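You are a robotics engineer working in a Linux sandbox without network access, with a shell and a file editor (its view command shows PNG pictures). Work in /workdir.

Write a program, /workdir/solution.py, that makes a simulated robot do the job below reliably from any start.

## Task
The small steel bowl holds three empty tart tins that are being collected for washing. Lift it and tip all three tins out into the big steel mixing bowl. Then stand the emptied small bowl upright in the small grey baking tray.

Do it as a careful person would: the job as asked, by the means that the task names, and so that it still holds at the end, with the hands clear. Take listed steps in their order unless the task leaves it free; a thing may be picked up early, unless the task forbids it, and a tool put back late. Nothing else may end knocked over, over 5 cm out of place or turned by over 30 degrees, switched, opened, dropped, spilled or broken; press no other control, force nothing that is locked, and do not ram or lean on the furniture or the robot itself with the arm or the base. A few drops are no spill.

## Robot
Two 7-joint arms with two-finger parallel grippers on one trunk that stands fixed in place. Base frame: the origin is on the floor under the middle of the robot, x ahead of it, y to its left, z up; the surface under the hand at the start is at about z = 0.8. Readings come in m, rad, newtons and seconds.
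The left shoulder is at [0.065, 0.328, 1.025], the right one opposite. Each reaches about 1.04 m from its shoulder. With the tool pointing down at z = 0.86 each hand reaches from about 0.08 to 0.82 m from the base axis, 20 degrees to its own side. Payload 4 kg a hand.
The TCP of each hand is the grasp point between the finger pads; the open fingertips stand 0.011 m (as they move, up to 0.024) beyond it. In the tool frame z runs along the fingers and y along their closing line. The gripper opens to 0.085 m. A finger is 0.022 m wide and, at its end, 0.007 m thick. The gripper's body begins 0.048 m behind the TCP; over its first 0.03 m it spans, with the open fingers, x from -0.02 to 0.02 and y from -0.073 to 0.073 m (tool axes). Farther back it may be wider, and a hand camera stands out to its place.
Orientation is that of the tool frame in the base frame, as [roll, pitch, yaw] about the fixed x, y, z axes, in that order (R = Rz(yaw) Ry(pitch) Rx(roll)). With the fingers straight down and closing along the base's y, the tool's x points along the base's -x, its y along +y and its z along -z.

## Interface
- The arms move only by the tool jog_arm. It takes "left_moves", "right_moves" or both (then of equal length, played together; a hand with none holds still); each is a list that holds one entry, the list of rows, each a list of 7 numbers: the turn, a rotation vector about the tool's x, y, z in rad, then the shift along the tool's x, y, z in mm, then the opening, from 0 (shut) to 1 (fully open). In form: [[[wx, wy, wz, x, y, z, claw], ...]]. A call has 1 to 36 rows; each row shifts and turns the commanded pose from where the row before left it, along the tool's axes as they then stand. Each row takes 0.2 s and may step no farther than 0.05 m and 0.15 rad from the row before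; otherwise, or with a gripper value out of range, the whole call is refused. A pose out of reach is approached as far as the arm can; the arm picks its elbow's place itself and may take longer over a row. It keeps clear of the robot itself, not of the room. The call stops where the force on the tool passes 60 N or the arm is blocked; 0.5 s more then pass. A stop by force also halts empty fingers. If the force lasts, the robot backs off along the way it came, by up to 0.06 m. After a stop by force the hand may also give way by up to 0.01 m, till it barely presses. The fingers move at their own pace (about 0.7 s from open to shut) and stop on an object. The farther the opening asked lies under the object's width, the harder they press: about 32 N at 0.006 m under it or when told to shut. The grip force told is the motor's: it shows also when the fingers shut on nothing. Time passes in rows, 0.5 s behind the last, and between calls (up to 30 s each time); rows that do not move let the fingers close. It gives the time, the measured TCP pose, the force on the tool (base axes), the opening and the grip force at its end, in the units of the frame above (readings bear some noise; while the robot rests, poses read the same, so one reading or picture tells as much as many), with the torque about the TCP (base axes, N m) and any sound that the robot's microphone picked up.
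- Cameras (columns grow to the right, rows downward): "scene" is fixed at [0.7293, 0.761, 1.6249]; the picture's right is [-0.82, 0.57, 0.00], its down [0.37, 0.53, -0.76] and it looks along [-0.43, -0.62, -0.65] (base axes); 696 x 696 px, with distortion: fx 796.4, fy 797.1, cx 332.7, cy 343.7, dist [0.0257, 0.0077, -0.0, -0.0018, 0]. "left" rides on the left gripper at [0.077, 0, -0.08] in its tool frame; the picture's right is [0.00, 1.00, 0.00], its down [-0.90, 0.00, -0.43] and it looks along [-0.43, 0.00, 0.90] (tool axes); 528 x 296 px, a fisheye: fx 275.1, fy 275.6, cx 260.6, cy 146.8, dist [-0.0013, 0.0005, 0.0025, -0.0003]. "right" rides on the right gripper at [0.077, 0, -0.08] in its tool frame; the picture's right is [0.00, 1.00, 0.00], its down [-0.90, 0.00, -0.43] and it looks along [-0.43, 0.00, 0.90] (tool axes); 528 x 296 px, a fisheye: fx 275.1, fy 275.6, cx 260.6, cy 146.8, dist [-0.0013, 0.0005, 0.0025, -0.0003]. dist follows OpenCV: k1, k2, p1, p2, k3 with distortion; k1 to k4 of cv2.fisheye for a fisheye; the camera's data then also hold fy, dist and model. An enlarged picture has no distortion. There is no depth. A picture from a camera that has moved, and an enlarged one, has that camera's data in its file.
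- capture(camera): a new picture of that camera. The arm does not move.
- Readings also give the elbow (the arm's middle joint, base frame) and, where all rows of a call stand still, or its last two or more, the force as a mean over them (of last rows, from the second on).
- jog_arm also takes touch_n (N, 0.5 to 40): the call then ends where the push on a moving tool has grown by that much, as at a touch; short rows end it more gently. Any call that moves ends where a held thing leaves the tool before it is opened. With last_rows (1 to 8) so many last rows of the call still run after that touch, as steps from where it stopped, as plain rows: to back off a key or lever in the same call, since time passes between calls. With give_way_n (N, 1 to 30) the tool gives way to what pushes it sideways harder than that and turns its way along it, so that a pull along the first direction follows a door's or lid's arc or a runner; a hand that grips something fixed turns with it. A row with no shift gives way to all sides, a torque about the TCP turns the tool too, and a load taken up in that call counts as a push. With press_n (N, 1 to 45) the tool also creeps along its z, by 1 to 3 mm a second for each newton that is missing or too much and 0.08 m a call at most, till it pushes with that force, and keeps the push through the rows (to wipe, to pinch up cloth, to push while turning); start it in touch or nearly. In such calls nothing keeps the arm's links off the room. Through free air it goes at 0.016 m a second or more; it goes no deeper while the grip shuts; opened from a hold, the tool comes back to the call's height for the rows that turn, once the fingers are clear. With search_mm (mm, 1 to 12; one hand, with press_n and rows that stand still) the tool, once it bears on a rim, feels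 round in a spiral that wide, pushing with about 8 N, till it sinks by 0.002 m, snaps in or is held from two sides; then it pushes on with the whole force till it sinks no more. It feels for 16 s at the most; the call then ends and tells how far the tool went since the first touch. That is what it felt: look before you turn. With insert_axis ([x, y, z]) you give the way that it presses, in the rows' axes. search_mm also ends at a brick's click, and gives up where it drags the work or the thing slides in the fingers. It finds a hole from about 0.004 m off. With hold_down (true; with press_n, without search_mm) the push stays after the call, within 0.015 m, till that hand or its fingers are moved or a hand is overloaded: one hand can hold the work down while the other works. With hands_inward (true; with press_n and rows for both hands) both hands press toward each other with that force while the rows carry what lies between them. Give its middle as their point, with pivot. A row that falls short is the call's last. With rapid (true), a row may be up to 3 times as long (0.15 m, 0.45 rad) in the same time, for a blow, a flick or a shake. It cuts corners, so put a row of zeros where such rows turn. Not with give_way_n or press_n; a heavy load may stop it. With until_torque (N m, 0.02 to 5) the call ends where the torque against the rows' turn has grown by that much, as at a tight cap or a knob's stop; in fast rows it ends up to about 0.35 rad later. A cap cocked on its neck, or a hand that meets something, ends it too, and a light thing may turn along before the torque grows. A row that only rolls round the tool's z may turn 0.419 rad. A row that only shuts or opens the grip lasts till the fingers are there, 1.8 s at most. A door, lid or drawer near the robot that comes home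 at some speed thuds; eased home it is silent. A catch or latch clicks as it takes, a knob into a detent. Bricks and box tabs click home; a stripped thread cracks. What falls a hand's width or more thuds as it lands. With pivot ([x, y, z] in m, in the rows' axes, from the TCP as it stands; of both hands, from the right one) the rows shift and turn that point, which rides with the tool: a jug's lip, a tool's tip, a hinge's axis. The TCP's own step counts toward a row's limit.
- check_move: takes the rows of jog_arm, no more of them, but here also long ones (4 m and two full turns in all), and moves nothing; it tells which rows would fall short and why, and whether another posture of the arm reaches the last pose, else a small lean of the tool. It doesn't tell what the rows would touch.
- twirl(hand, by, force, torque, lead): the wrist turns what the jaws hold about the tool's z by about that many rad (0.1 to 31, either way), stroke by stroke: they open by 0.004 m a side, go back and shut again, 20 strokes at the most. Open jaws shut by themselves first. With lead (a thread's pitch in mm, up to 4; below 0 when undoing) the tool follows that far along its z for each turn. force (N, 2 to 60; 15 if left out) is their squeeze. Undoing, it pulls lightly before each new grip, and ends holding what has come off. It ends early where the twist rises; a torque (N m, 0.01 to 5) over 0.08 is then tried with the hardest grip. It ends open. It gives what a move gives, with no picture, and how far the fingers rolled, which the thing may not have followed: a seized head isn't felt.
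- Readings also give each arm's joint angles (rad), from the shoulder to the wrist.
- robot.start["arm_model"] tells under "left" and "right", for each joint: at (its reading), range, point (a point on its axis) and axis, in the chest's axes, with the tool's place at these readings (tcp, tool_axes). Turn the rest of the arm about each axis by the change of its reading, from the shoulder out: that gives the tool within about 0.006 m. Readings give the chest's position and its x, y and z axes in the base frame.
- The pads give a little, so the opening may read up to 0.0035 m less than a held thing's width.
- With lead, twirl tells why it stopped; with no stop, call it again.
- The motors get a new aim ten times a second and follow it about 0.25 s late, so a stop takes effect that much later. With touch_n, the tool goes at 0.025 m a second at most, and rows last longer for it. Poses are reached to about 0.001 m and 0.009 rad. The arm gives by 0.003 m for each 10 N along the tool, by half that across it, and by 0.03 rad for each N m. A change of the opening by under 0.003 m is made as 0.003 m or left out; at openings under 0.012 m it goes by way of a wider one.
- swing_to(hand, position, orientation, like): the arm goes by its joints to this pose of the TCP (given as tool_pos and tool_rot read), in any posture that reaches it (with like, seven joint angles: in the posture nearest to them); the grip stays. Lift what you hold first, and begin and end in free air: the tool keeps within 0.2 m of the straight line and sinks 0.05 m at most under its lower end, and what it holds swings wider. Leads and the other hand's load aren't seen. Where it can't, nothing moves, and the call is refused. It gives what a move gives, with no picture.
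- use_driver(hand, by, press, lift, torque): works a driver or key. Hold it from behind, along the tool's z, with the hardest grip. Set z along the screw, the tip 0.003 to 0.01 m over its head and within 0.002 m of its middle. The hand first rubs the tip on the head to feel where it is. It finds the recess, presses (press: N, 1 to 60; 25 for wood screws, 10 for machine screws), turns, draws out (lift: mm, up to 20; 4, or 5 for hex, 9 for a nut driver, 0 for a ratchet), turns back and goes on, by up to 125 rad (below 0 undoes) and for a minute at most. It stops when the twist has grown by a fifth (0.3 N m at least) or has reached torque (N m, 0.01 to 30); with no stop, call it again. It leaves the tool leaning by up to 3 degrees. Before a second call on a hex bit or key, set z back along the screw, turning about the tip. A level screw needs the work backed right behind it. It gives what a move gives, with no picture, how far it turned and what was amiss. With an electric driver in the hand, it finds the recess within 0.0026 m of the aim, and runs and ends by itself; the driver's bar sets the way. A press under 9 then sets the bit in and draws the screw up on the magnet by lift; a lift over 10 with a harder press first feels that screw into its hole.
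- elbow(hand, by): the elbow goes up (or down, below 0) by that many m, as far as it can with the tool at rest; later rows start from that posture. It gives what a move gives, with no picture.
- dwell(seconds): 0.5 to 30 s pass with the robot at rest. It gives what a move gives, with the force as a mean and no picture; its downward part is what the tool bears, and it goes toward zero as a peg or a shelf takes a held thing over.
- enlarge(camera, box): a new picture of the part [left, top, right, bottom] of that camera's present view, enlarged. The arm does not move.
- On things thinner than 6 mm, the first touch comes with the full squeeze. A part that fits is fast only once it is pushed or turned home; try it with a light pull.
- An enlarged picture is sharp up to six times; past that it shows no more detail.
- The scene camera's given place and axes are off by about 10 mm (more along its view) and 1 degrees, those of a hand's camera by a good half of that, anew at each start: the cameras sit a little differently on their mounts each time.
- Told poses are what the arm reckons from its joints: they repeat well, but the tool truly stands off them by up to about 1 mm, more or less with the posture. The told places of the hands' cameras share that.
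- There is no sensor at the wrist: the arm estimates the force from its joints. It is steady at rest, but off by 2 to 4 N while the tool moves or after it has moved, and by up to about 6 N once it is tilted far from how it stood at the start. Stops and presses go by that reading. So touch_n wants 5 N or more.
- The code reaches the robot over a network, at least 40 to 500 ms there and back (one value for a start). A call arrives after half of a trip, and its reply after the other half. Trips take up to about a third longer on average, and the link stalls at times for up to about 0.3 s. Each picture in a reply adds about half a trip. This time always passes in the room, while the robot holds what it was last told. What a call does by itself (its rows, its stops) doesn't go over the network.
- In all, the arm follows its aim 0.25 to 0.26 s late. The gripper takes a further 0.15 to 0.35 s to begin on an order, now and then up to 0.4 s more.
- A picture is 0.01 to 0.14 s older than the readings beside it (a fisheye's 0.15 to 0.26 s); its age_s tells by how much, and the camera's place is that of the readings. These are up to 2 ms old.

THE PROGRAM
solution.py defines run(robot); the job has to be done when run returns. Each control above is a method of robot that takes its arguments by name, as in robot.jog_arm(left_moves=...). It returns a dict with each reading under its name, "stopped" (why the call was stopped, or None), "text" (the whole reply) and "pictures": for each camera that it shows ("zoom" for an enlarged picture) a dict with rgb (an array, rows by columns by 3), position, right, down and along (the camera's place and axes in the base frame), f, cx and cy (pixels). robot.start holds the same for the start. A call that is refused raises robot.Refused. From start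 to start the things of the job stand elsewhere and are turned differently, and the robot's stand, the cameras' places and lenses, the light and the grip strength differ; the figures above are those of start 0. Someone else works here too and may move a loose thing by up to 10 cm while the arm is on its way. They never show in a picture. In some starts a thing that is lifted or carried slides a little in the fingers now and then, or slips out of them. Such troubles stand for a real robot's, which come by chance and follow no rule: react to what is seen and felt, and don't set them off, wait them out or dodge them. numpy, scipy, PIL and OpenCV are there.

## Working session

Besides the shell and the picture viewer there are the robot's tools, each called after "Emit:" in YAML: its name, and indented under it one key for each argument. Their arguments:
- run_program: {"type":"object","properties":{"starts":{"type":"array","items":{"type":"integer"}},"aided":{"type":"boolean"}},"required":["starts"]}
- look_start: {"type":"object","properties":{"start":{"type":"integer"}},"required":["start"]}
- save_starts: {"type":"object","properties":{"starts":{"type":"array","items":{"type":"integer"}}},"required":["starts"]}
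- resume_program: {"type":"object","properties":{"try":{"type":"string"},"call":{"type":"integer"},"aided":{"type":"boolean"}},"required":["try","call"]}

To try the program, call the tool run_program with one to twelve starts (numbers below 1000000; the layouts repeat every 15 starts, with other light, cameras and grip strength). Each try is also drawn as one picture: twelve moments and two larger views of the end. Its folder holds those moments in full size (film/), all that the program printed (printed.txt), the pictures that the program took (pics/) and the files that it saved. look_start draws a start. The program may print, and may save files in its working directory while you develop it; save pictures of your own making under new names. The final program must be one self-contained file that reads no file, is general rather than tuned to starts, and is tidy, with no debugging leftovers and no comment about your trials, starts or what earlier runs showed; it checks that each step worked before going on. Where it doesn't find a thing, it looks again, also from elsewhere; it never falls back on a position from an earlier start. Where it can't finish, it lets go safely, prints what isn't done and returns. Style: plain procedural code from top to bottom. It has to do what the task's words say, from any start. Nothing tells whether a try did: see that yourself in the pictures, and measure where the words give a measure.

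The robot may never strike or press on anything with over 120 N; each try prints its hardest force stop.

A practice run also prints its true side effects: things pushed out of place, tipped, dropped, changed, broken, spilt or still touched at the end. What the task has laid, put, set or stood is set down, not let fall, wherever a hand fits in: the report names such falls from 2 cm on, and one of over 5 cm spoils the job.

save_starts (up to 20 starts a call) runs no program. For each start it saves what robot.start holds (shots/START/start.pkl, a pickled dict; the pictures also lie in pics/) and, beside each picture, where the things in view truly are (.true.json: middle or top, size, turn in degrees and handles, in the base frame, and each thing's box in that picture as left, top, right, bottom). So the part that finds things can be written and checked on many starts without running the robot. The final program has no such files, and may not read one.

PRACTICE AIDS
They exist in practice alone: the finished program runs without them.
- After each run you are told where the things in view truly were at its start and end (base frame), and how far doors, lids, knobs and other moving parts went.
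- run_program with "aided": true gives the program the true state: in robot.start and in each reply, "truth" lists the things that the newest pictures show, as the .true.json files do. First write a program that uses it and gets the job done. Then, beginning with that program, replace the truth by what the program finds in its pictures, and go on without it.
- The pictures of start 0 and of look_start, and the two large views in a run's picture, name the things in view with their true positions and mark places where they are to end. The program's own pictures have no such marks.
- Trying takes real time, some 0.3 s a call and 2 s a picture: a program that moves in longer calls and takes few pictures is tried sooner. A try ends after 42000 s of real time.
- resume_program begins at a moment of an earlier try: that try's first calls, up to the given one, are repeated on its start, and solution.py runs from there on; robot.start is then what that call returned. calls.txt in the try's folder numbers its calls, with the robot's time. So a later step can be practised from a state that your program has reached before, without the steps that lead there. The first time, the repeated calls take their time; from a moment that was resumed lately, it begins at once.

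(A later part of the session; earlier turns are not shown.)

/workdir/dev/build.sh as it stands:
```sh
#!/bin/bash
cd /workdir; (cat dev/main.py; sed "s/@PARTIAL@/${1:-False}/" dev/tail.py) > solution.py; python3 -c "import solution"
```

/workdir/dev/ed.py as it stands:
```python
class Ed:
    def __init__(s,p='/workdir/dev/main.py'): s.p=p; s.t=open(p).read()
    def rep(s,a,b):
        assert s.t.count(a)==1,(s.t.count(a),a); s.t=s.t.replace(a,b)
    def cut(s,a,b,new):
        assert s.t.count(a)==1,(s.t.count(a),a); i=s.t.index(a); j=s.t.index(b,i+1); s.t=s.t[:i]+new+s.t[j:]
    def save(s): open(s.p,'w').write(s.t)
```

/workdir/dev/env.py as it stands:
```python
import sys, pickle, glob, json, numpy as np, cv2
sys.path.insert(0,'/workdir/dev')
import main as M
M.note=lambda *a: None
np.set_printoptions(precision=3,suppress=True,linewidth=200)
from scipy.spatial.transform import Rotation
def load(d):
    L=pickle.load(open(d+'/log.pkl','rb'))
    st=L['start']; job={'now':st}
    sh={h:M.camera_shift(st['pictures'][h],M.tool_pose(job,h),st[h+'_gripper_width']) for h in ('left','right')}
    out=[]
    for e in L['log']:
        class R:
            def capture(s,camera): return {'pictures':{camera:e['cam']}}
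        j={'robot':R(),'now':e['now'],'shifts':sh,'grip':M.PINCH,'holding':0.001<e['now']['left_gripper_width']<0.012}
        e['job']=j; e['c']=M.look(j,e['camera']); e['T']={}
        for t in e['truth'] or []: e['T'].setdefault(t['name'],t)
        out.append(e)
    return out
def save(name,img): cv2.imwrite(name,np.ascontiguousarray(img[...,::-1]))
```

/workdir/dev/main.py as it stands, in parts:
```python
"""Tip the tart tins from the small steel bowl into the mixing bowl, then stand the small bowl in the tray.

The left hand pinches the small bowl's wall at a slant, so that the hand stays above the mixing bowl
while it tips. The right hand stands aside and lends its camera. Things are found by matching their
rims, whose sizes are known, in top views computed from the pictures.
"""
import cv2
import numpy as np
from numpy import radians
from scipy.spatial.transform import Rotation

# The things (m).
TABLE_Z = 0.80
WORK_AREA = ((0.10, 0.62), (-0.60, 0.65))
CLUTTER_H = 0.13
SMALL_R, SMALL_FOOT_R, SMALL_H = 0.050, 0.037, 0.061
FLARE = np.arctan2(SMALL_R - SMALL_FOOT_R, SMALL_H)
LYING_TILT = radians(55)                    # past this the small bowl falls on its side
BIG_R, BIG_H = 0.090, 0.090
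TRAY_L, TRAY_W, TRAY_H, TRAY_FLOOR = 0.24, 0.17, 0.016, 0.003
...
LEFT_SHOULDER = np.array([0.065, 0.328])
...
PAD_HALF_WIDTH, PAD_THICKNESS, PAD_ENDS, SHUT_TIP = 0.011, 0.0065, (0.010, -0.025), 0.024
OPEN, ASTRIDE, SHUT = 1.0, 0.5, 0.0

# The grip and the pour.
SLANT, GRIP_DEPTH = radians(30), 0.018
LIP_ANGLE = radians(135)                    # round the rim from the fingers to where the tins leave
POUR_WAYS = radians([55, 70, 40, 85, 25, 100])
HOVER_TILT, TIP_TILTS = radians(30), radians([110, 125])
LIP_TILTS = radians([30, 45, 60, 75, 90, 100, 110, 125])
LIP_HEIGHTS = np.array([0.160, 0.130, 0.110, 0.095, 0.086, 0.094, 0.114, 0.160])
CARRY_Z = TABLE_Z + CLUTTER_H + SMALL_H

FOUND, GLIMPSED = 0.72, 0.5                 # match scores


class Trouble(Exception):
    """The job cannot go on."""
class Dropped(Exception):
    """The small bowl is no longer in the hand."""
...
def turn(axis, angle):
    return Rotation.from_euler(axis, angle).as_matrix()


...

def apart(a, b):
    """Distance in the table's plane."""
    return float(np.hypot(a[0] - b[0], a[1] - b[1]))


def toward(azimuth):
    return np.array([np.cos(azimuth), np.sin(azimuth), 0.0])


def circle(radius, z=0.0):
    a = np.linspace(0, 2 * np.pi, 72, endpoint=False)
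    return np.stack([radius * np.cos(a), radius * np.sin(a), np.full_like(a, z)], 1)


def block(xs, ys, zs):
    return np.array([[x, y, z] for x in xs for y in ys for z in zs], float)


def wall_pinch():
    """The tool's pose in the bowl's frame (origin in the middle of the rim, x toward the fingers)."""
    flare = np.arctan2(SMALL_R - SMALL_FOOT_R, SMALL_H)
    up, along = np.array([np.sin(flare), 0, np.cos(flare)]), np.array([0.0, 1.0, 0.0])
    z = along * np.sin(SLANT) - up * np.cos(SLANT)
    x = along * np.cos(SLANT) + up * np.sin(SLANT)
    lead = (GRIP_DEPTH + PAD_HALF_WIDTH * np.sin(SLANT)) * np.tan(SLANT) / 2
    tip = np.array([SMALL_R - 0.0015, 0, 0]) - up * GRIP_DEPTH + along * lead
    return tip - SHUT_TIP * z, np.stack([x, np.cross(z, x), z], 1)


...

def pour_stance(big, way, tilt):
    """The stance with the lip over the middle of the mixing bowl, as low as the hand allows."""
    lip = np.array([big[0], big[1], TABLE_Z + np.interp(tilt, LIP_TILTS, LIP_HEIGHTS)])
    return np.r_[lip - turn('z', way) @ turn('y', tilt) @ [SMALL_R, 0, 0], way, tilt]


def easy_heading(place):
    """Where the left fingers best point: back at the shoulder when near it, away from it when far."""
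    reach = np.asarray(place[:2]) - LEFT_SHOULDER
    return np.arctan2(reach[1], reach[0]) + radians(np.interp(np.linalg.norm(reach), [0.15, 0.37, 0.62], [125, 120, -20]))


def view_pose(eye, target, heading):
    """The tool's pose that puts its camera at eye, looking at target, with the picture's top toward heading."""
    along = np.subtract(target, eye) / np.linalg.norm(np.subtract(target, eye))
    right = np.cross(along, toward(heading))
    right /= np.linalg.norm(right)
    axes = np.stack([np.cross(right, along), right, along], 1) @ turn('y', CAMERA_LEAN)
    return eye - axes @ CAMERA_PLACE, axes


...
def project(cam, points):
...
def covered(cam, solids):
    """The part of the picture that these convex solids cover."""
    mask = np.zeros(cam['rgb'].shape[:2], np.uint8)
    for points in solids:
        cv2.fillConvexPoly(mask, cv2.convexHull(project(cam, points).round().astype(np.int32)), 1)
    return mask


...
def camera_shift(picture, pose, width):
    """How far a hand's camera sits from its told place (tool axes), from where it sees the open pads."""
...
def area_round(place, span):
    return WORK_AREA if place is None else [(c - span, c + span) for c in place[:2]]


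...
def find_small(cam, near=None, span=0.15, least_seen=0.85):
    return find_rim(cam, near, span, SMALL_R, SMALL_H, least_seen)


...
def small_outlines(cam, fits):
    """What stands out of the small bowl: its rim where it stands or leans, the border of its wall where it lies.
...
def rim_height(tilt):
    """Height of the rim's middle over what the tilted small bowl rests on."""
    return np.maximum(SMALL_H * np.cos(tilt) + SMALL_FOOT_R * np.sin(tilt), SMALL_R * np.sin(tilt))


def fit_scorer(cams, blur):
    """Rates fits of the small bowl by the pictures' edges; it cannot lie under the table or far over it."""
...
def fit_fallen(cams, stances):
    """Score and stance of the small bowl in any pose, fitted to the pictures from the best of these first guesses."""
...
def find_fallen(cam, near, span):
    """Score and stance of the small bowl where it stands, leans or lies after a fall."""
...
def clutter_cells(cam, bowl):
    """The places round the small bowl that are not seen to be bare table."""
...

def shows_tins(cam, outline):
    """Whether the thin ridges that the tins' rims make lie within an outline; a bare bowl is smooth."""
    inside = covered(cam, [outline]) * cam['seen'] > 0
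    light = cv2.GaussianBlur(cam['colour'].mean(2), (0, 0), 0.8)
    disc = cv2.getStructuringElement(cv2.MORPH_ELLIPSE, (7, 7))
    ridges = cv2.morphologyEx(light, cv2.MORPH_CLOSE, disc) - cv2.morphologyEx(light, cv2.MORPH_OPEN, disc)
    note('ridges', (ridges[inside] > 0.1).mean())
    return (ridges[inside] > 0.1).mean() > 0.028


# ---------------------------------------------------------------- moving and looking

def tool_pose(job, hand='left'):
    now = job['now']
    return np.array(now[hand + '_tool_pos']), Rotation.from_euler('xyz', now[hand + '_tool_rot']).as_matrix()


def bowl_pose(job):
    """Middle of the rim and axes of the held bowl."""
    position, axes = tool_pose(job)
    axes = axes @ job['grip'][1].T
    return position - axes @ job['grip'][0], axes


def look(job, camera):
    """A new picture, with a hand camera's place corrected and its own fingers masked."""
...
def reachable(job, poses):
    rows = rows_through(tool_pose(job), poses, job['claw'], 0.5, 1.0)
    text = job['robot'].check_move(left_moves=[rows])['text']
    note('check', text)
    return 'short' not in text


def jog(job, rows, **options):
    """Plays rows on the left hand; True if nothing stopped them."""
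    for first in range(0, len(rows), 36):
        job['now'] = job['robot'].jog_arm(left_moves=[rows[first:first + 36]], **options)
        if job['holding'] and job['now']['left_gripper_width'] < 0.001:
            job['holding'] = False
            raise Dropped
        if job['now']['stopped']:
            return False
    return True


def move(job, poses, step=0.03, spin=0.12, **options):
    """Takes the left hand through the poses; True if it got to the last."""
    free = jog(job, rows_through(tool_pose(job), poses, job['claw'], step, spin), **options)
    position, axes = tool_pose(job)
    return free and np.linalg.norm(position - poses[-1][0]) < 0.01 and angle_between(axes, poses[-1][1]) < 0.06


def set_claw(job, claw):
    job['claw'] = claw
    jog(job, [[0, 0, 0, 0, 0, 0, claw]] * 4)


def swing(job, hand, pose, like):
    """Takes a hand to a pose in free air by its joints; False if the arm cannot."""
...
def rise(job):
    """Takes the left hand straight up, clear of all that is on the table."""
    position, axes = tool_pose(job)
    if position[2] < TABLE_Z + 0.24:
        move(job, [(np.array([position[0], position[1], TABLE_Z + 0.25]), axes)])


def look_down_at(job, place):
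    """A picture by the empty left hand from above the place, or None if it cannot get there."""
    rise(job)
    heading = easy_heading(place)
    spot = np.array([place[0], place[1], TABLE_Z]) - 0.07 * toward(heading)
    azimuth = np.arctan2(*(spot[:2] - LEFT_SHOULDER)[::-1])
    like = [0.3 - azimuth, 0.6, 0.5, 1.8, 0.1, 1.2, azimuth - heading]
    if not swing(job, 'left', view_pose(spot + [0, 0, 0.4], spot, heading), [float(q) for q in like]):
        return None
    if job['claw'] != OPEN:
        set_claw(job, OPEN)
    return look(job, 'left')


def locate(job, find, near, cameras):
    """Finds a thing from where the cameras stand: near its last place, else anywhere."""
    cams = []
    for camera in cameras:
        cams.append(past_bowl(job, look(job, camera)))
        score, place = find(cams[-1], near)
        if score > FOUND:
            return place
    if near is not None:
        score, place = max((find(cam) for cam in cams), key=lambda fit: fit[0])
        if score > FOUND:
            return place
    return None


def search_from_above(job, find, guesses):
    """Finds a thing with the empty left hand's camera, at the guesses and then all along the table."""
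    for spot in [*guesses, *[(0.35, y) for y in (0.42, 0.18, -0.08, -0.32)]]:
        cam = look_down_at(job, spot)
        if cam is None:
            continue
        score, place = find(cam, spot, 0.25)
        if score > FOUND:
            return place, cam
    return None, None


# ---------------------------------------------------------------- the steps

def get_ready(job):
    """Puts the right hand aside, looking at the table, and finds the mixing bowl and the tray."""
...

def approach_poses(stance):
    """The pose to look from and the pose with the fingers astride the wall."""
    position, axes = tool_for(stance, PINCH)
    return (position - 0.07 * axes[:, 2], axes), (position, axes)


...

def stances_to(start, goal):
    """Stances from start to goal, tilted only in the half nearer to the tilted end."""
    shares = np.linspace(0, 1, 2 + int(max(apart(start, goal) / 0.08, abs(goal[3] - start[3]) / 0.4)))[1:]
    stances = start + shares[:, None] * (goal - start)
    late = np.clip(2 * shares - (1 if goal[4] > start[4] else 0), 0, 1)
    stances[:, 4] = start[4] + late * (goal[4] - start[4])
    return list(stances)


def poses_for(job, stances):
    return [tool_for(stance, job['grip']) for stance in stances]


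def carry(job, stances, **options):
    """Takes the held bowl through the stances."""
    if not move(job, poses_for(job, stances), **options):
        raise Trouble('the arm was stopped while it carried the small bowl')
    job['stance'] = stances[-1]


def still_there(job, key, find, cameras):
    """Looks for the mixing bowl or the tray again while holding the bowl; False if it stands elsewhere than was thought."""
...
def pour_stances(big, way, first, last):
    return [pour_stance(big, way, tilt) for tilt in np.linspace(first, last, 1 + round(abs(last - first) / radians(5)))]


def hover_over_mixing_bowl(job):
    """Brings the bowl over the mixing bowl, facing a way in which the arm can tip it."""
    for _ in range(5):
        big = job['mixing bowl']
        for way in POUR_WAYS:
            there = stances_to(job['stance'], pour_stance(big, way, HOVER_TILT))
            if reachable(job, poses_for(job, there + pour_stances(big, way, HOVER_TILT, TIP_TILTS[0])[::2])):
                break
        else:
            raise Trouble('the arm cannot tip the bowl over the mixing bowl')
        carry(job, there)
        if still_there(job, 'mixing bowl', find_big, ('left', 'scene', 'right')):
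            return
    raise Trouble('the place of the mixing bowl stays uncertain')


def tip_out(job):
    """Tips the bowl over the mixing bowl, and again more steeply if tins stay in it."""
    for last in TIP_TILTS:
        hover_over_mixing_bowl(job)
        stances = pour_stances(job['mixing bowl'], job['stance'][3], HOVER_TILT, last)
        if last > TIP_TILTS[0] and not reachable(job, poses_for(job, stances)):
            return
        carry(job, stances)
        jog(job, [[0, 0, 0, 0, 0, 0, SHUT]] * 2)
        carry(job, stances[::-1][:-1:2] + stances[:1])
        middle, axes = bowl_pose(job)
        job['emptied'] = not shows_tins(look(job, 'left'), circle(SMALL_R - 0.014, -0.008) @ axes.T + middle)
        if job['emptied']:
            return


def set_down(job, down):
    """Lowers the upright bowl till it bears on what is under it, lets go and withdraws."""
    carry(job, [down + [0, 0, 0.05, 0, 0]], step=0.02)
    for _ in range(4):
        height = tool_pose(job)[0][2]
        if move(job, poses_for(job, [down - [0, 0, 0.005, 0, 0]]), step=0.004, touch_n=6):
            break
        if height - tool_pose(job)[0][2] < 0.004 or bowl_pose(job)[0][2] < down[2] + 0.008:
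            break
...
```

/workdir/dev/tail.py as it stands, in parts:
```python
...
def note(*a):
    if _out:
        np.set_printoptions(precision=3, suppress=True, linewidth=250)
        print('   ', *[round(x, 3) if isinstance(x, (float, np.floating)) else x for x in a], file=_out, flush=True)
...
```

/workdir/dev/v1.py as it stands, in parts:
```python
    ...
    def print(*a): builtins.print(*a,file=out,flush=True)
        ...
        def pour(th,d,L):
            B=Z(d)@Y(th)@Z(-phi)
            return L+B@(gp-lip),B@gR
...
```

View /workdir/dev/a.png

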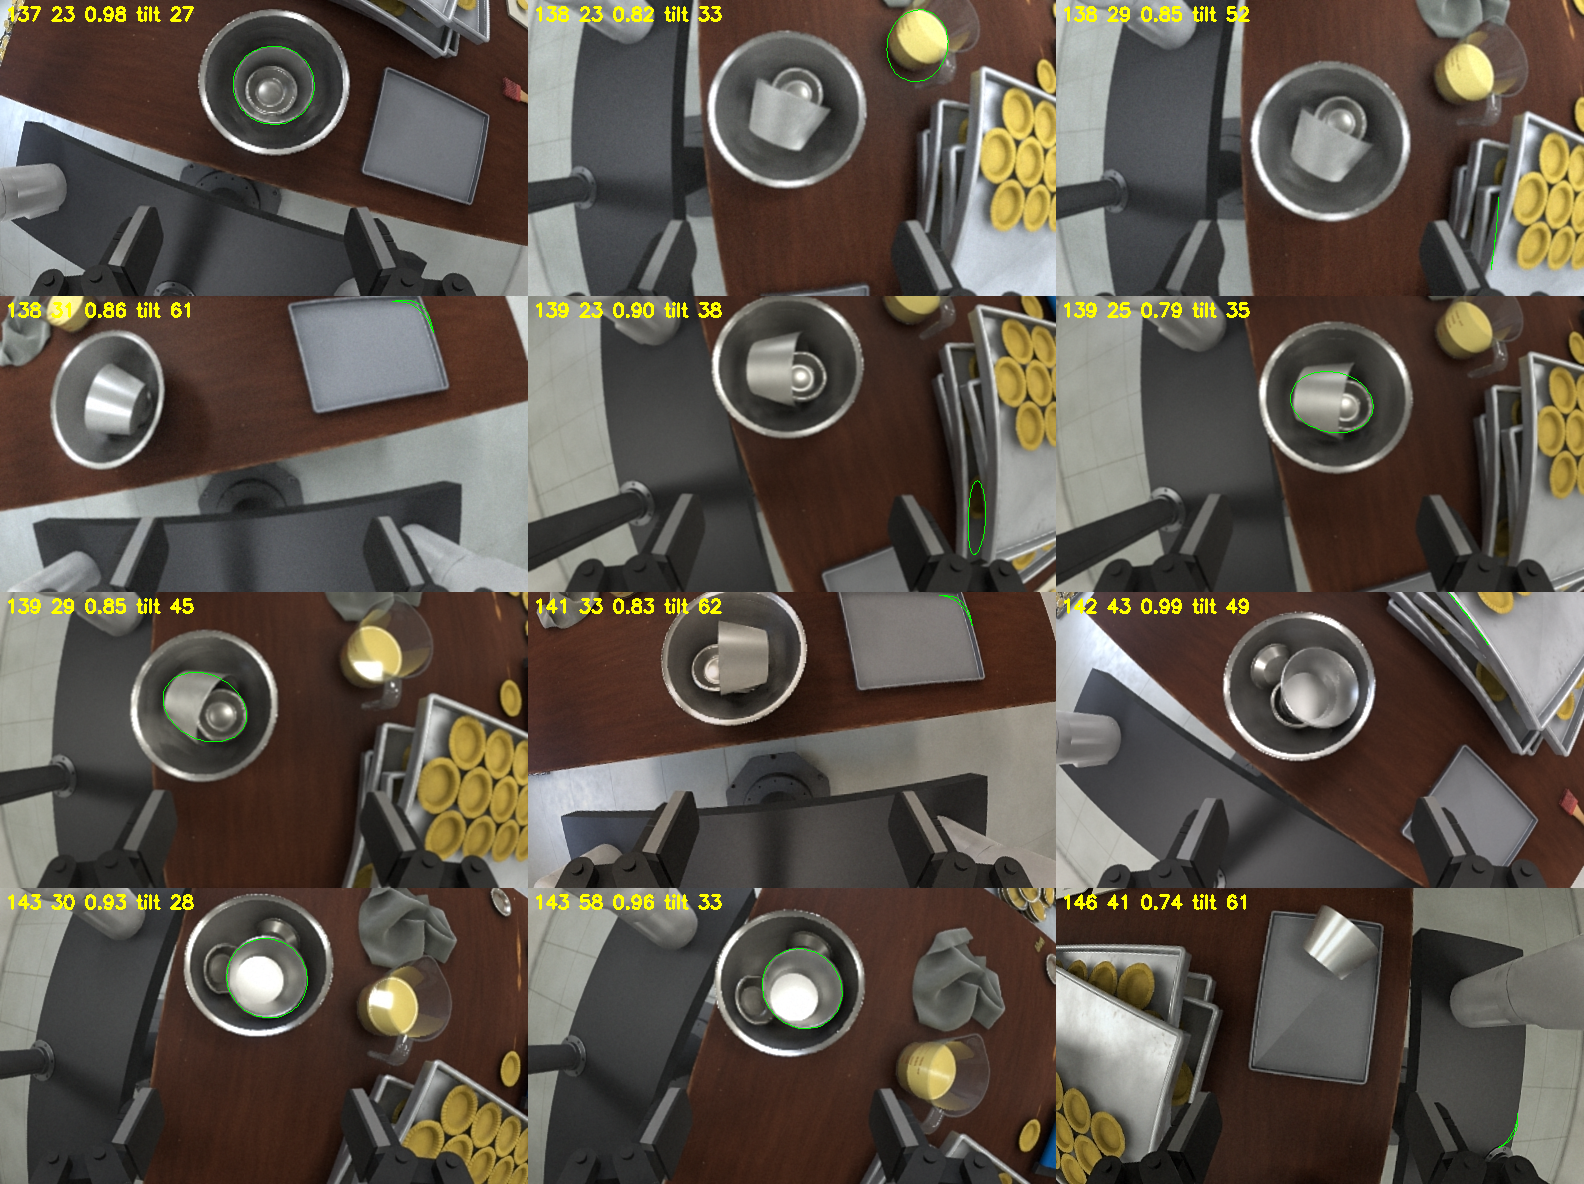

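```bash
cd /workdir && python3 - <<'EOF'
import sys; sys.path.insert(0,'dev')
from ed import Ed
e=Ed()
e.cut("def find_fallen(cam, near, span):","def clutter_cells",'''def find_fallen(cams, near):
    """Score and stance of the small bowl where it stands, leans or lies after a fall."""
    cells = block(*(np.arange(low, high, 0.005) for low, high in area_round(near, 0.15)), (TABLE_Z,))
    rough, guesses = fit_scorer(cams, 1.6), []
    for tilt, ways, gap in ((0, 1, 0.003), (0, 1, 0.02), (radians(30), 8, 0.01), (np.pi / 2 - FLARE, 24, 0.003)):
        rims = cells + [0, 0, rim_height(tilt) + gap]
        for way in np.arange(ways) * 2 * np.pi / ways:
            scores = rough(np.c_[rims, np.tile(tilt * toward(way + np.pi / 2)[:2], (len(rims), 1))])
            guesses.append((scores.max(), np.r_[rims[scores.argmax()], way, tilt]))
    return fit_fallen(cams, [stance for _, stance in sorted(guesses, key=lambda guess: -guess[0])[:10]])


''')
e.save()
EOF
cat > dev/t_fall.py <<'EOF'
import sys,time,itertools; sys.path.insert(0,'dev')
from env import *
from multiprocessing import Pool
cv2.setNumThreads(1)
D=[]
for d in sorted(sum([glob.glob(a) for a in sys.argv[1:]],[])):
    E=load(d); tr=open(d+'/trace.txt').read().split('\n')
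    n0=[int(l.split()[0]) for l in tr if ' dwell ' in l]
    if not n0: continue
    C=[e for e in E if e['camera']=='left' and e['n']>n0[0] and e['now']['left_gripper_width']>0.08 and e['now']['left_tool_pos'][2]>1.08 and 'small steel bowl' in e['T']]
    G={}
    for e in C: G.setdefault(tuple(e['T']['small steel bowl']['centre']),[]).append(e)
    for c,g in G.items():
        u={}
        for e in g: u.setdefault(tuple(e['c']['position'].round(2)),e)
        g=sorted(u.values(),key=lambda e:M.apart(e['c']['position'],c))[:3]
        if len(g)>1: D.append((d[-3:],[e['n'] for e in g],[e['c'] for e in g],g[0]['T']['small steel bowl']))
def one(a):
    d,n,cams,b=a; t=time.time(); cam=cams[0]
    s,st=M.find_fallen(cams,np.array(b['centre'])+[0.03,-0.04,0])
    c=st[:3]-0.0305*(M.turn('z',st[3])@M.turn('y',st[4]))[:,2]
    fit=np.r_[st[:3],st[4]*M.toward(st[3]+np.pi/2)[:2]]
    im=cam['rgb'].copy(); cv2.polylines(im,[M.project(cam,M.small_outlines(cam,fit[None]))[0].round().astype(np.int32)],True,(0,255,0))
    return (d,n,'%.2f'%s,'tilt %.0f'%np.degrees(st[4]),((c-b['centre'])*1000).round(),b['tilt'],'off',[round(M.apart(k['position'],b['centre']),2) for k in cams],'%.1fs'%(time.time()-t)),im
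with Pool(2) as P: R=P.map(one,D)
for r,_ in R: print(*r)
pickle.dump(R,open('/tmp/fall.pkl','wb'))
EOF
python3 dev/t_fall.py 'runs/010_start13[789]' 'runs/010_start14[01236]'
```

```text
138 [29, 23, 25] 0.82 tilt 77 [ 1. -1. -5.] 77 off [0.01, 0.04, 0.04] 3.1s
139 [25, 29, 23] 0.78 tilt 78 [ 1.  4. -6.] 77 off [0.06, 0.09, 0.1] 2.9s
140 [30, 32, 47] 0.56 tilt 75 [-1.  0. -2.] 77 off [0.06, 0.17, 0.31] 3.1s
141 [27, 33, 31] 0.82 tilt 78 [ 1. -1. -6.] 78 off [0.07, 0.13, 0.14] 2.9s
142 [43, 41] 0.92 tilt 19 [-0.  1. -7.] 21 off [0.06, 0.25] 2.1s
142 [63, 59, 61] 0.80 tilt 56 [-10. -46.  -2.] 21 off [0.11, 0.25, 0.38] 3.4s
142 [79, 77] 0.79 tilt 58 [-43. -28.   4.] 20 off [0.04, 0.25] 2.1s
142 [97, 93, 95] 0.73 tilt 65 [ -4. -43.   2.] 18 off [0.09, 0.26, 0.36] 3.1s
142 [113, 109, 111] 0.74 tilt 64 [-14. -42.  -2.] 26 off [0.08, 0.27, 0.34] 3.0s
146 [41, 39, 33] 0.48 tilt 55 [-6.  3.  0.] 77 off [0.12, 0.3, 0.42] 3.2s
```

```bash
cd /workdir && cat > dev/t_empty2.py <<'EOF'
import sys,time; sys.path.insert(0,'dev')
from env import *
from multiprocessing import Pool
cv2.setNumThreads(1)
def one(d):
    out=[]
    for e in load(d):
        b=e['T'].get('small steel bowl')
        if e['camera']!='left' or not b or b['tilt']>3 or e['now']['left_gripper_width']<0.08 or e['now']['left_tool_pos'][2]<1.03: continue
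        c=np.array(b['centre']); cam=e['c']
        if M.apart(c,cam['position'])>0.2: continue
        full=any('tart tin' in t['name'] and M.apart(t['centre'],c)<0.03 for t in e['truth'])
        s,p=M.find_small(cam,c,0.03)
        v=[]; M.note=lambda *a: v.append(a[1]); M.shows_tins(cam,M.circle(M.SMALL_R-0.014,-0.008)+p); M.note=lambda *a:None
        out.append((full,round(cam['position'][2],2),round(M.apart(c,cam['position']),2),round(v[0],3),d[5:],e['n']))
    return out
with Pool(2) as P: R=sum(P.map(one,sorted(glob.glob('runs/00[89]_*')+glob.glob('runs/010_*'))),[])
for f in (True,False):
    print(f,sorted([r[1:4] for r in R if r[0]==f],key=lambda r:r[2]))
EOF
python3 dev/t_empty2.py | sed 's/np.float64//g'
```

```text
True [((1.19), 0.05, (0.467)), ((1.2), 0.08, (0.481)), ((1.2), 0.06, (0.491)), ((1.2), 0.08, (0.494)), ((1.2), 0.07, (0.496)), ((1.2), 0.06, (0.498)), ((1.2), 0.08, (0.5)), ((1.2), 0.07, (0.504)), ((1.2), 0.1, (0.508)), ((1.2), 0.08, (0.511)), ((1.2), 0.07, (0.517)), ((1.2), 0.05, (0.518)), ((1.19), 0.06, (0.519)), ((1.2), 0.07, (0.519)), ((1.2), 0.08, (0.522)), ((1.2), 0.06, (0.528)), ((1.19), 0.08, (0.529)), ((1.19), 0.08, (0.532)), ((1.19), 0.07, (0.536)), ((1.19), 0.02, (0.541)), ((1.2), 0.07, (0.541)), ((1.19), 0.09, (0.544)), ((1.19), 0.08, (0.548)), ((1.2), 0.08, (0.551)), ((1.19), 0.07, (0.551)), ((1.19), 0.08, (0.552)), ((1.19), 0.08, (0.555)), ((1.19), 0.07, (0.557)), ((1.2), 0.07, (0.559)), ((1.2), 0.09, (0.56)), ((1.19), 0.08, (0.561)), ((1.2), 0.07, (0.561)), ((1.19), 0.08, (0.562)), ((1.21), 0.1, (0.565)), ((1.2), 0.07, (0.565)), ((1.2), 0.08, (0.567)), ((1.2), 0.08, (0.568)), ((1.19), 0.08, (0.571)), ((1.19), 0.08, (0.577)), ((1.19), 0.08, (0.581)), ((1.19), 0.05, (0.585)), ((1.2), 0.09, (0.585)), ((1.2), 0.05, (0.585)), ((1.2),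 0.08, (0.586)), ((1.2), 0.07, (0.609))]
False [((1.15), 0.08, (0.0)), ((1.15), 0.09, (0.0)), ((1.15), 0.08, (0.0)), ((1.15), 0.08, (0.0)), ((1.14), 0.08, (0.0)), ((1.16), 0.08, (0.0)), ((1.15), 0.09, (0.0)), ((1.15), 0.09, (0.0)), ((1.15), 0.08, (0.0)), ((1.15), 0.09, (0.001)), ((1.15), 0.09, (0.001)), ((1.15), 0.09, (0.001)), ((1.15), 0.08, (0.002)), ((1.15), 0.08, (0.003)), ((1.15), 0.08, (0.003)), ((1.16), 0.08, (0.003)), ((1.15), 0.09, (0.003)), ((1.16), 0.08, (0.004)), ((1.16), 0.08, (0.004)), ((1.15), 0.08, (0.004)), ((1.16), 0.08, (0.004)), ((1.15), 0.09, (0.004)), ((1.15), 0.07, (0.004)), ((1.16), 0.08, (0.005)), ((1.15), 0.08, (0.005)), ((1.16), 0.08, (0.005)), ((1.15), 0.08, (0.006)), ((1.16), 0.08, (0.006)), ((1.15), 0.07, (0.006)), ((1.15), 0.08, (0.007)), ((1.19), 0.06, (0.009)), ((1.15), 0.08, (0.012)), ((1.15), 0.09, (0.013)), ((1.15), 0.08, (0.013)), ((1.15), 0.09, (0.017)), ((1.19), 0.05, (0.022))]
```

```bash
cd /workdir && python3 - <<'EOF'
import sys; sys.path.insert(0,'dev')
from ed import Ed
e=Ed()
e.cut('"""Tip the tart tins','import cv2','''"""Tip the tart tins from the small steel bowl into the mixing bowl, then stand the small bowl in the tray.

The left hand pinches the small bowl's wall at a slant, so that the hand stays above the mixing bowl
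while it tips. The right hand stands aside and lends its camera. Things are found by matching their
rims, whose sizes are known, in the pictures. If the bowl slips out of the fingers, it is looked for
and picked up again with a grip that suits how it has landed.

A stance of the small bowl is the x, y, z of its rim's middle, the way that its lip faces, and its tilt
toward that way. The bowl's frame has its origin there, with z along its axis and x toward the lip.
"""
''')
e.rep("OPEN, ASTRIDE, SHUT = 1.0, 0.5, 0.0","OPEN, SHUT = 1.0, 0.0")
e.cut("# The grip and the pour.","LIP_TILTS =",'''# The grip and the pour.
GRIP_DEPTH = 0.018
POUR_WAYS = radians([55, 70, 40, 85, 25, 100])
TIP_TILTS = radians([110, 125])
''')
e.cut("def wall_pinch():","def pour_stance",'''def wall_pinch(slant, bearing):
    """The tool's pose in the bowl's frame for a pinch on the wall, so far round the rim from the lip."""
    up, along = np.array([np.sin(FLARE), 0, np.cos(FLARE)]), np.array([0.0, 1.0, 0.0])
    z = along * np.sin(slant) - up * np.cos(slant)
    x = along * np.cos(slant) + up * np.sin(slant)
    lead = (GRIP_DEPTH + PAD_HALF_WIDTH * np.sin(slant)) * np.tan(slant) / 2
    tip = np.array([SMALL_R - 0.0015, 0, 0]) - up * GRIP_DEPTH + along * lead
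    return turn('z', bearing) @ (tip - SHUT_TIP * z), turn('z', bearing) @ np.stack([x, np.cross(z, x), z], 1)


# Grips: the tool's pose in the bowl's frame, the opening before it, the widths that show a hold,
# and the tilts at which the bowl is held over the mixing bowl and is set down.
SLANTED = {'pose': wall_pinch(radians(30), radians(-135)), 'claw': 0.5, 'widths': (0.001, 0.012),
           'hover': radians(30), 'rest': 0.0}
STRAIGHT = {'pose': wall_pinch(0.0, np.pi), 'claw': 0.3, 'widths': (0.001, 0.012), 'hover': None, 'rest': 0.0}
RIM_TO_FOOT = {'pose': (np.array([-0.040, 0, -SMALL_H / 2]), np.array([[0.0, 0, 1], [1, 0, 0], [0, 1, 0]])), 'claw': OPEN,
               'widths': (0.05, 0.07), 'hover': radians(75), 'rest': radians(40)}

HAND_CORNERS = np.vstack([block((-0.013, 0.013), (-0.05, 0.05), (-0.025,)), block((-0.02, 0.02), (-0.068, 0.068), (-0.05, -0.08)),
                          block((-0.04,), (0,), (-0.06,)), block((-0.056,), (-0.02, 0.02), (-0.08, -0.12))])


def bowl_axes(stance):
    return turn('z', stance[3]) @ turn('y', stance[4])


def tool_for(stance, grip, back=0.0):
    """The tool's pose for a stance of the bowl, or one drawn back from it along the fingers."""
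    axes = bowl_axes(stance) @ grip['pose'][1]
    return stance[:3] + bowl_axes(stance) @ grip['pose'][0] - back * axes[:, 2], axes


def at_height(stance, z):
    return np.r_[stance[:2], z, stance[3:]]


''')
e.rep("def view_pose(",'''def easy_way(place, grip):
    """The way that the bowl's lip faces when the fingers point as they best do at this place."""
    fingers = grip['pose'][1][:, 2]
    return easy_heading(place) - np.arctan2(fingers[1], fingers[0])


def view_pose(''')
e.cut("def easy_heading(place):","def easy_way",'''def from_shoulder(place):
    return np.arctan2(place[1] - LEFT_SHOULDER[1], place[0] - LEFT_SHOULDER[0])


def easy_heading(place):
    """Where the left fingers best point: back at the shoulder when near it, away from it when far."""
    return from_shoulder(place) + radians(np.interp(apart(place, LEFT_SHOULDER), [0.15, 0.37, 0.62], [125, 120, -20]))


''')
e.rep("def apart(a, b):",'''def wrapped(angle):
    return (angle + np.pi) % (2 * np.pi) - np.pi


def apart(a, b):''')
e.cut("def shows_tins","# ---------------------------------------------------------------- moving",'''def ridge_share(cam, middle, axes):
    """How much of the small bowl's inside shows the thin ridges that tins make; a bare bowl is smooth."""
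    inside = covered(cam, [circle(SMALL_R - 0.014, -0.008) @ axes.T + middle]) * cam['seen'] > 0
    light = cv2.GaussianBlur(cam['colour'].mean(2), (0, 0), 0.8)
    disc = cv2.getStructuringElement(cv2.MORPH_ELLIPSE, (7, 7))
    ridges = cv2.morphologyEx(light, cv2.MORPH_CLOSE, disc) - cv2.morphologyEx(light, cv2.MORPH_OPEN, disc)
    note('ridges', (ridges[inside] > 0.1).mean())
    return (ridges[inside] > 0.1).mean()


''')
e.rep("FOUND, GLIMPSED = 0.72, 0.5                 # match scores\n","FOUND, GLIMPSED = 0.72, 0.5                 # match scores\nBARE_IN_HAND, BARE_FROM_ABOVE = 0.028, 0.15  # ridge shares under which the small bowl is empty\n")
e.rep("""    axes = axes @ job['grip'][1].T
    return position - axes @ job['grip'][0], axes""","""    axes = axes @ job['grip']['pose'][1].T
    return position - axes @ job['grip']['pose'][0], axes""")
e.rep("job['now']['left_gripper_width'] < 0.001:","job['now']['left_gripper_width'] < job['grip']['widths'][0]:")
e.cut("def look_down_at(job, place):","def locate(",'''def swing_left(job, pose):
    """Takes the empty left hand to a pose that points down, with the elbow up and the wrist unwound."""
    rise(job)
    azimuth = from_shoulder(pose[0])
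    roll = wrapped(azimuth - np.arctan2(pose[1][1, 0], pose[1][0, 0]))
    return swing(job, 'left', pose, [float(q) for q in (0.3 - azimuth, 0.6, 0.5, 1.8, 0.1, 1.2, roll)])


def look_down_at(job, place):
    """A picture by the empty left hand from above the place, or None if it cannot get there."""
    heading = easy_heading(place)
    spot = np.array([place[0], place[1], TABLE_Z]) - 0.07 * toward(heading)
    if not swing_left(job, view_pose(spot + [0, 0, 0.4], spot, heading)):
        return None
    if job['claw'] != OPEN:
        set_claw(job, OPEN)
    return look(job, 'left')


''')
e.rep("WORK_AREA = ((0.10, 0.62), (-0.60, 0.65))\n","WORK_AREA = ((0.10, 0.62), (-0.60, 0.65))\nLOOKOUTS = [(0.35, y) for y in (0.42, 0.18, -0.08, -0.32)]\n")
e.rep("[*guesses, *[(0.35, y) for y in (0.42, 0.18, -0.08, -0.32)]]","guesses + LOOKOUTS")
e.rep("# ---------------------------------------------------------------- the steps",'''def search_fallen(job):
    """Finds the small bowl in any pose, from three pictures round each likely place; gives its stance."""
    for spot in [job['mixing bowl'], job['tray'], *LOOKOUTS]:
        views = (look_down_at(job, spot[:2] + 0.06 * toward(side)[:2]) for side in radians([60, 180, 300]))
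        cams = [cam for cam in views if cam is not None]
        if len(cams) > 1:
            score, stance = find_fallen(cams, spot)
            if score > FOUND:
                return stance
    raise Trouble('the small bowl was not found')


# ---------------------------------------------------------------- the steps''')
e.cut("def approach_poses(stance):","def stances_to",'''def can_pick_up(job, stance, grip):
    return reachable(job, [tool_for(stance, grip, 0.07), tool_for(stance, grip), tool_for(at_height(stance, CARRY_Z), grip)])


def tried_before(job, stance):
    return sum(apart(stance, old) < 0.02 and abs(wrapped(stance[3] - old[3])) < radians(25) for old in job['missed'])


def choose_slanted(job, bowl, cam):
    """The bowl's stance for a grasp that the arm reaches and that keeps the hand's low parts off other things."""
    cells = clutter_cells(cam, bowl)
    options = []
    for change in radians(np.arange(-60, 91, 10)):
        stance = np.r_[bowl, easy_way(bowl, SLANTED) + change, 0]
        position, axes = tool_for(stance, SLANTED)
        points = np.vstack([HAND_CORNERS, HAND_CORNERS - [0, 0, 0.025]]) @ axes.T + position
        low = points[points[:, 2] < TABLE_Z + CLUTTER_H, :2]
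        room = np.linalg.norm(low[:, None] - cells, axis=2).min(initial=0.025)
        options.append((abs(change) - 60 * room + tried_before(job, stance), stance))
    for _, stance in sorted(options, key=lambda option: option[0]):
        if can_pick_up(job, stance, SLANTED):
            note('chosen', np.degrees(stance[3] - easy_way(bowl, SLANTED)))
            return stance
    raise Trouble('the small bowl is out of reach')


def shut_on(job, stance, grip):
    """Shuts the fingers and lifts the bowl if they hold it."""
    set_claw(job, SHUT)
    if not grip['widths'][0] < job['now']['left_gripper_width'] < grip['widths'][1]:
        set_claw(job, grip['claw'])
        return False
    job.update(holding=True, grip=grip)
    job.setdefault('home', stance.copy())
    job['stance'] = stance
    carry(job, [at_height(stance, CARRY_Z)], step=0.02)
    return True


def pick_standing(job, stance):
    """Closes in on the standing bowl, watching that it stays where it was, and lifts it by its wall."""
    job['claw'] = SLANTED['claw']
    for _ in range(4):
        if not move(job, [tool_for(stance, SLANTED, 0.07)]):
            return False
        score, bowl = find_small(look(job, 'left'), stance, 0.04, 0.6)
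        if score < FOUND or apart(bowl, stance) > 0.03:
            return False
        settled = apart(bowl, stance) < 0.008
        stance[:3] = bowl
        if settled:
            break
    if move(job, [tool_for(stance, SLANTED, 0.07), tool_for(stance, SLANTED)], step=0.01, touch_n=10):
        score, bowl = find_small(look(job, 'left'), stance, 0.02, 0.6)
        if score > GLIMPSED and apart(bowl, stance) < 0.008 and shut_on(job, stance, SLANTED):
            return True
    move(job, [tool_for(stance, SLANTED, 0.07)], step=0.015)
    return False


def choose_straight(job, bowl):
    """The stance for a pinch from straight above, where the rim is high and far from the mixing bowl's wall."""
    options = []
    for change in radians(np.arange(0, 360, 15)):
        pinched = bowl[:3] - SMALL_R * bowl_axes(bowl) @ toward(change)
        stance = np.r_[pinched, bowl[3] + change, max(bowl[4] * np.cos(change), FLARE)]
        stance[:3] += SMALL_R * bowl_axes(stance)[:, 0]
        room = min(abs(apart(pinched, job['mixing bowl']) - BIG_R), 0.05)
        options.append((pinched[2] + room / 2 - 0.01 * tried_before(job, stance), stance))
    return max(options, key=lambda option: option[0])[1]


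def pick_fallen(job, stance, grip):
    """Lifts the bowl from above, with the hand turned the way round that leaves the wrist more room."""
    stance[3] = from_shoulder(stance) + wrapped(stance[3] - from_shoulder(stance))
    if tool_for(stance, grip)[1][:, 0] @ toward(from_shoulder(stance)) < 0:
        grip = dict(grip, pose=(grip['pose'][0], grip['pose'][1] @ turn('z', np.pi)))
    if not (swing_left(job, tool_for(stance, grip, 0.16)) and can_pick_up(job, stance, grip)):
        return False
    set_claw(job, grip['claw'])
    if move(job, [tool_for(stance, grip, 0.07)]) and move(job, [tool_for(stance, grip)], step=0.01, touch_n=8):
        if shut_on(job, stance, grip):
            return True
    move(job, [tool_for(stance, grip, 0.07)], step=0.015)
    return False


def pick_up(job):
    """Finds the small bowl, grips it as it stands or lies, and lifts it."""
    for _ in range(6):
        rise(job)
        fits = sorted((find_small(look(job, camera), least_seen=0.6) for camera in ('scene', 'right')), key=lambda fit: -fit[0])
        bowl, cam = search_from_above(job, find_small, [place for score, place in fits if score > GLIMPSED])
        if bowl is not None and apart(bowl, job['mixing bowl']) > BIG_R:
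            stance = choose_slanted(job, bowl, cam)
            lifted = pick_standing(job, stance)
        else:
            stance = search_fallen(job)
            if stance[4] > LYING_TILT:
                lifted = pick_fallen(job, stance, RIM_TO_FOOT)
            else:
                stance = choose_straight(job, stance)
                lifted = pick_fallen(job, stance, STRAIGHT)
        if lifted:
            return
        job['missed'].append(stance)
    raise Trouble('the small bowl could not be gripped')


''')
i=e.t.index("def hover_over_mixing_bowl(job):")
e.t=e.t[:i]+'''def hover_over_mixing_bowl(job):
    """Brings the bowl over the mixing bowl, facing a way in which the arm can tip it."""
    hover = job['grip']['hover']
    for _ in range(5):
        big = job['mixing bowl']
        for way in [*POUR_WAYS, job['stance'][3]]:
            there = stances_to(job['stance'], pour_stance(big, way, hover))
            if reachable(job, poses_for(job, there + pour_stances(big, way, hover, TIP_TILTS[0])[::2])):
                break
        else:
            raise Trouble('the arm cannot tip the bowl over the mixing bowl')
        carry(job, there)
        if still_there(job, 'mixing bowl', find_big, ('left', 'scene', 'right')):
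            return
    raise Trouble('the place of the mixing bowl stays uncertain')


def tip_out(job):
    """Tips the bowl over the mixing bowl, and again more steeply if the hand's camera sees tins in it."""
    for last in TIP_TILTS:
        hover_over_mixing_bowl(job)
        stances = pour_stances(job['mixing bowl'], job['stance'][3], job['grip']['hover'], last)
        if last > TIP_TILTS[0] and not reachable(job, poses_for(job, stances)):
            return
        carry(job, stances)
        jog(job, [[0, 0, 0, 0, 0, 0, SHUT]] * 2)
        carry(job, stances[::-1][:-1:2] + stances[:1])
        job['emptied'] = job['grip'] is not SLANTED or ridge_share(look(job, 'left'), *bowl_pose(job)) < BARE_IN_HAND
        if job['emptied']:
            return


def resting(job, place, way):
    """The stance from which the bowl, let go, stands upright at the place (x, y, z of its foot)."""
    tilt = job['grip']['rest']
    ahead = SMALL_FOOT_R * (1 - np.cos(tilt)) + SMALL_H * np.sin(tilt)
    return np.r_[place + ahead * toward(way) + [0, 0, rim_height(tilt)], way, tilt]


def bring_over(job, place, way):
    """Carries the bowl over the place, facing as near to this way as the arm can set it down."""
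    for change in radians([0, -20, 20, -40, 40, -80, 80, -120, 120]):
        down = resting(job, place, way + change)
        there = stances_to(job['stance'], at_height(down, CARRY_Z))
        if reachable(job, poses_for(job, there + [down])):
            carry(job, there)
            return
    raise Trouble('the place for the small bowl is out of reach')


def set_down(job, place):
    """Lowers the bowl till it bears on what is under it, lets go and withdraws."""
    down = resting(job, place, job['stance'][3])
    carry(job, [at_height(down, down[2] + 0.05)], step=0.02)
    for _ in range(4):
        height = tool_pose(job)[0][2]
        if move(job, poses_for(job, [at_height(down, down[2] - 0.005)]), step=0.004, touch_n=6):
            break
        if height - tool_pose(job)[0][2] < 0.004 or bowl_pose(job)[0][2] < down[2] + 0.008:
            break
    job['holding'] = False
    set_claw(job, job['grip']['claw'])
    position, axes = tool_pose(job)
    move(job, [(position - 0.07 * axes[:, 2], axes)], step=0.01)
    job['claw'] = OPEN
    rise(job)


def put_back(job):
    """Stands the bowl where it was first picked up."""
    place = np.r_[job['home'][:2], TABLE_Z]
    carry(job, [at_height(job['stance'], CARRY_Z + 0.02)])
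    bring_over(job, place, job['home'][3])
    set_down(job, place)


def stand_in_tray(job):
    """Stands the bowl in the middle of the tray."""
    for _ in range(5):
        bring_over(job, np.r_[job['tray'][:2], TABLE_Z + TRAY_FLOOR], easy_way(job['tray'], job['grip']))
        if still_there(job, 'tray', find_tray, ('right', 'left', 'scene')):
            set_down(job, np.r_[job['tray'][:2], TABLE_Z + TRAY_FLOOR])
            return
    raise Trouble('the place of the tray stays uncertain')


def stands_empty_in_tray(job):
    """Whether the bowl is seen upright, empty and wholly on the tray's floor."""
    bowl, cam = search_from_above(job, find_small, [job['tray']])
    tray = locate(job, find_tray, job['tray'], ('left', 'right', 'scene'))
    if bowl is None or tray is None:
        return False
    job['tray'] = tray
    job['emptied'] = ridge_share(cam, bowl, np.eye(3)) < BARE_FROM_ABOVE
    along, across, _ = turn('z', -tray[3]) @ (bowl - tray[:3])
    note('in tray', along, across)
    return job['emptied'] and abs(along) < TRAY_L / 2 - SMALL_R and abs(across) < TRAY_W / 2 - SMALL_R


def do_job(job):
    get_ready(job)
    for _ in range(6):
        try:
            pick_up(job)
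            if not job['emptied'] and job['grip']['hover']:
                tip_out(job)
            if not job['emptied']:
                put_back(job)
                continue
            stand_in_tray(job)
            if stands_empty_in_tray(job):
                return
        except Dropped:
            print('The small bowl slipped out of the fingers; it is picked up again.')
            job['now'] = job['robot'].dwell(seconds=2)
    raise Trouble('it did not work in six attempts')


def let_go(job):
    """Sets a bowl that is still held down where it came from, or else under the hand."""
    for release in (put_back, lambda job: set_down(job, np.r_[job['stance'][:2], TABLE_Z])):
        try:
            if job['holding']:
                release(job)
        except (Trouble, Dropped, job['robot'].Refused) as trouble:
            print(f'The small bowl could not be set down there: {trouble}')


def run(robot):
    job = {'robot': robot, 'now': robot.start, 'claw': OPEN, 'holding': False, 'emptied': False, 'missed': []}
    job['shifts'] = {hand: camera_shift(robot.start['pictures'][hand], tool_pose(job, hand), robot.start[hand + '_gripper_width'])
                     for hand in ('left', 'right')}
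    try:
        do_job(job)
        print('Done: the tins are tipped into the mixing bowl and the small bowl stands in the tray.')
    except (Trouble, robot.Refused) as trouble:
        left = 'standing the small bowl in the tray' if job['emptied'] else 'tipping out the tins and standing the bowl in the tray'
        print(f'Not done: {left} ({trouble}).')
        let_go(job)
'''
e.rep("            raise Dropped\n","            raise Dropped('it slipped out of the fingers')\n")
e.save()
s=open('dev/env.py').read().replace("M.PINCH","M.SLANTED"); open('dev/env.py','w').write(s)
EOF
python3 -m pyflakes dev/main.py | grep -v "'note'"; python3 - <<'EOF'
import sys; sys.path.insert(0,'/workdir/dev')
import main as M, main_v3 as V, numpy as np
st=np.array([0.3,0.2,0.9,1.0,0.5])
print(M.tool_for(st,M.SLANTED)[0]-V.tool_for(st,V.PINCH)[0], np.abs(M.tool_for(st,M.SLANTED)[1]-V.tool_for(st,V.PINCH)[1]).max(), M.easy_way(st,M.SLANTED)-V.easy_heading(st)-V.WAY_FROM_HEADING)
for g in (M.STRAIGHT,M.RIM_TO_FOOT): print(g['pose'], np.linalg.det(g['pose'][1]), M.easy_way(st,g)-M.easy_heading(st))
EOF
```

```text
[0. 0. 0.] 1.1102230246251565e-16 0.0
(array([-4.97506040e-02,  6.09269179e-18,  5.86821862e-03]), array([[-1.22464680e-16, -9.78036436e-01,  2.08433995e-01],
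       [-1.00000000e+00,  1.19774919e-16, -2.55258024e-17],
       [ 0.00000000e+00, -2.08433995e-01, -9.78036436e-01]])) 1.0 2.220446049250313e-16
(array([-0.04  ,  0.    , -0.0305]), array([[0., 0., 1.],
       [1., 0., 0.],
       [0., 1., 0.]])) 1.0 0.0
python3.13: No module named pyflakes
```

```bash
cd /workdir && ls runs/010_start137; grep -h "^INJECT =" runs/010_start137/*.py 2>/dev/null; dev/build.sh "{2:22,3:28,4:34,5:38,7:55,8:60,11:76,6:44}"
```

```text
calls.txt
film
film.png
log.pkl
pics
printed.txt
solution.py
trace.txt
INJECT = {0:4,1:12,2:17,3:22,4:20,5:30,6:36,7:41,8:50,9:66,10:72,11:80}   # layout -> held row at which the fingers open
```

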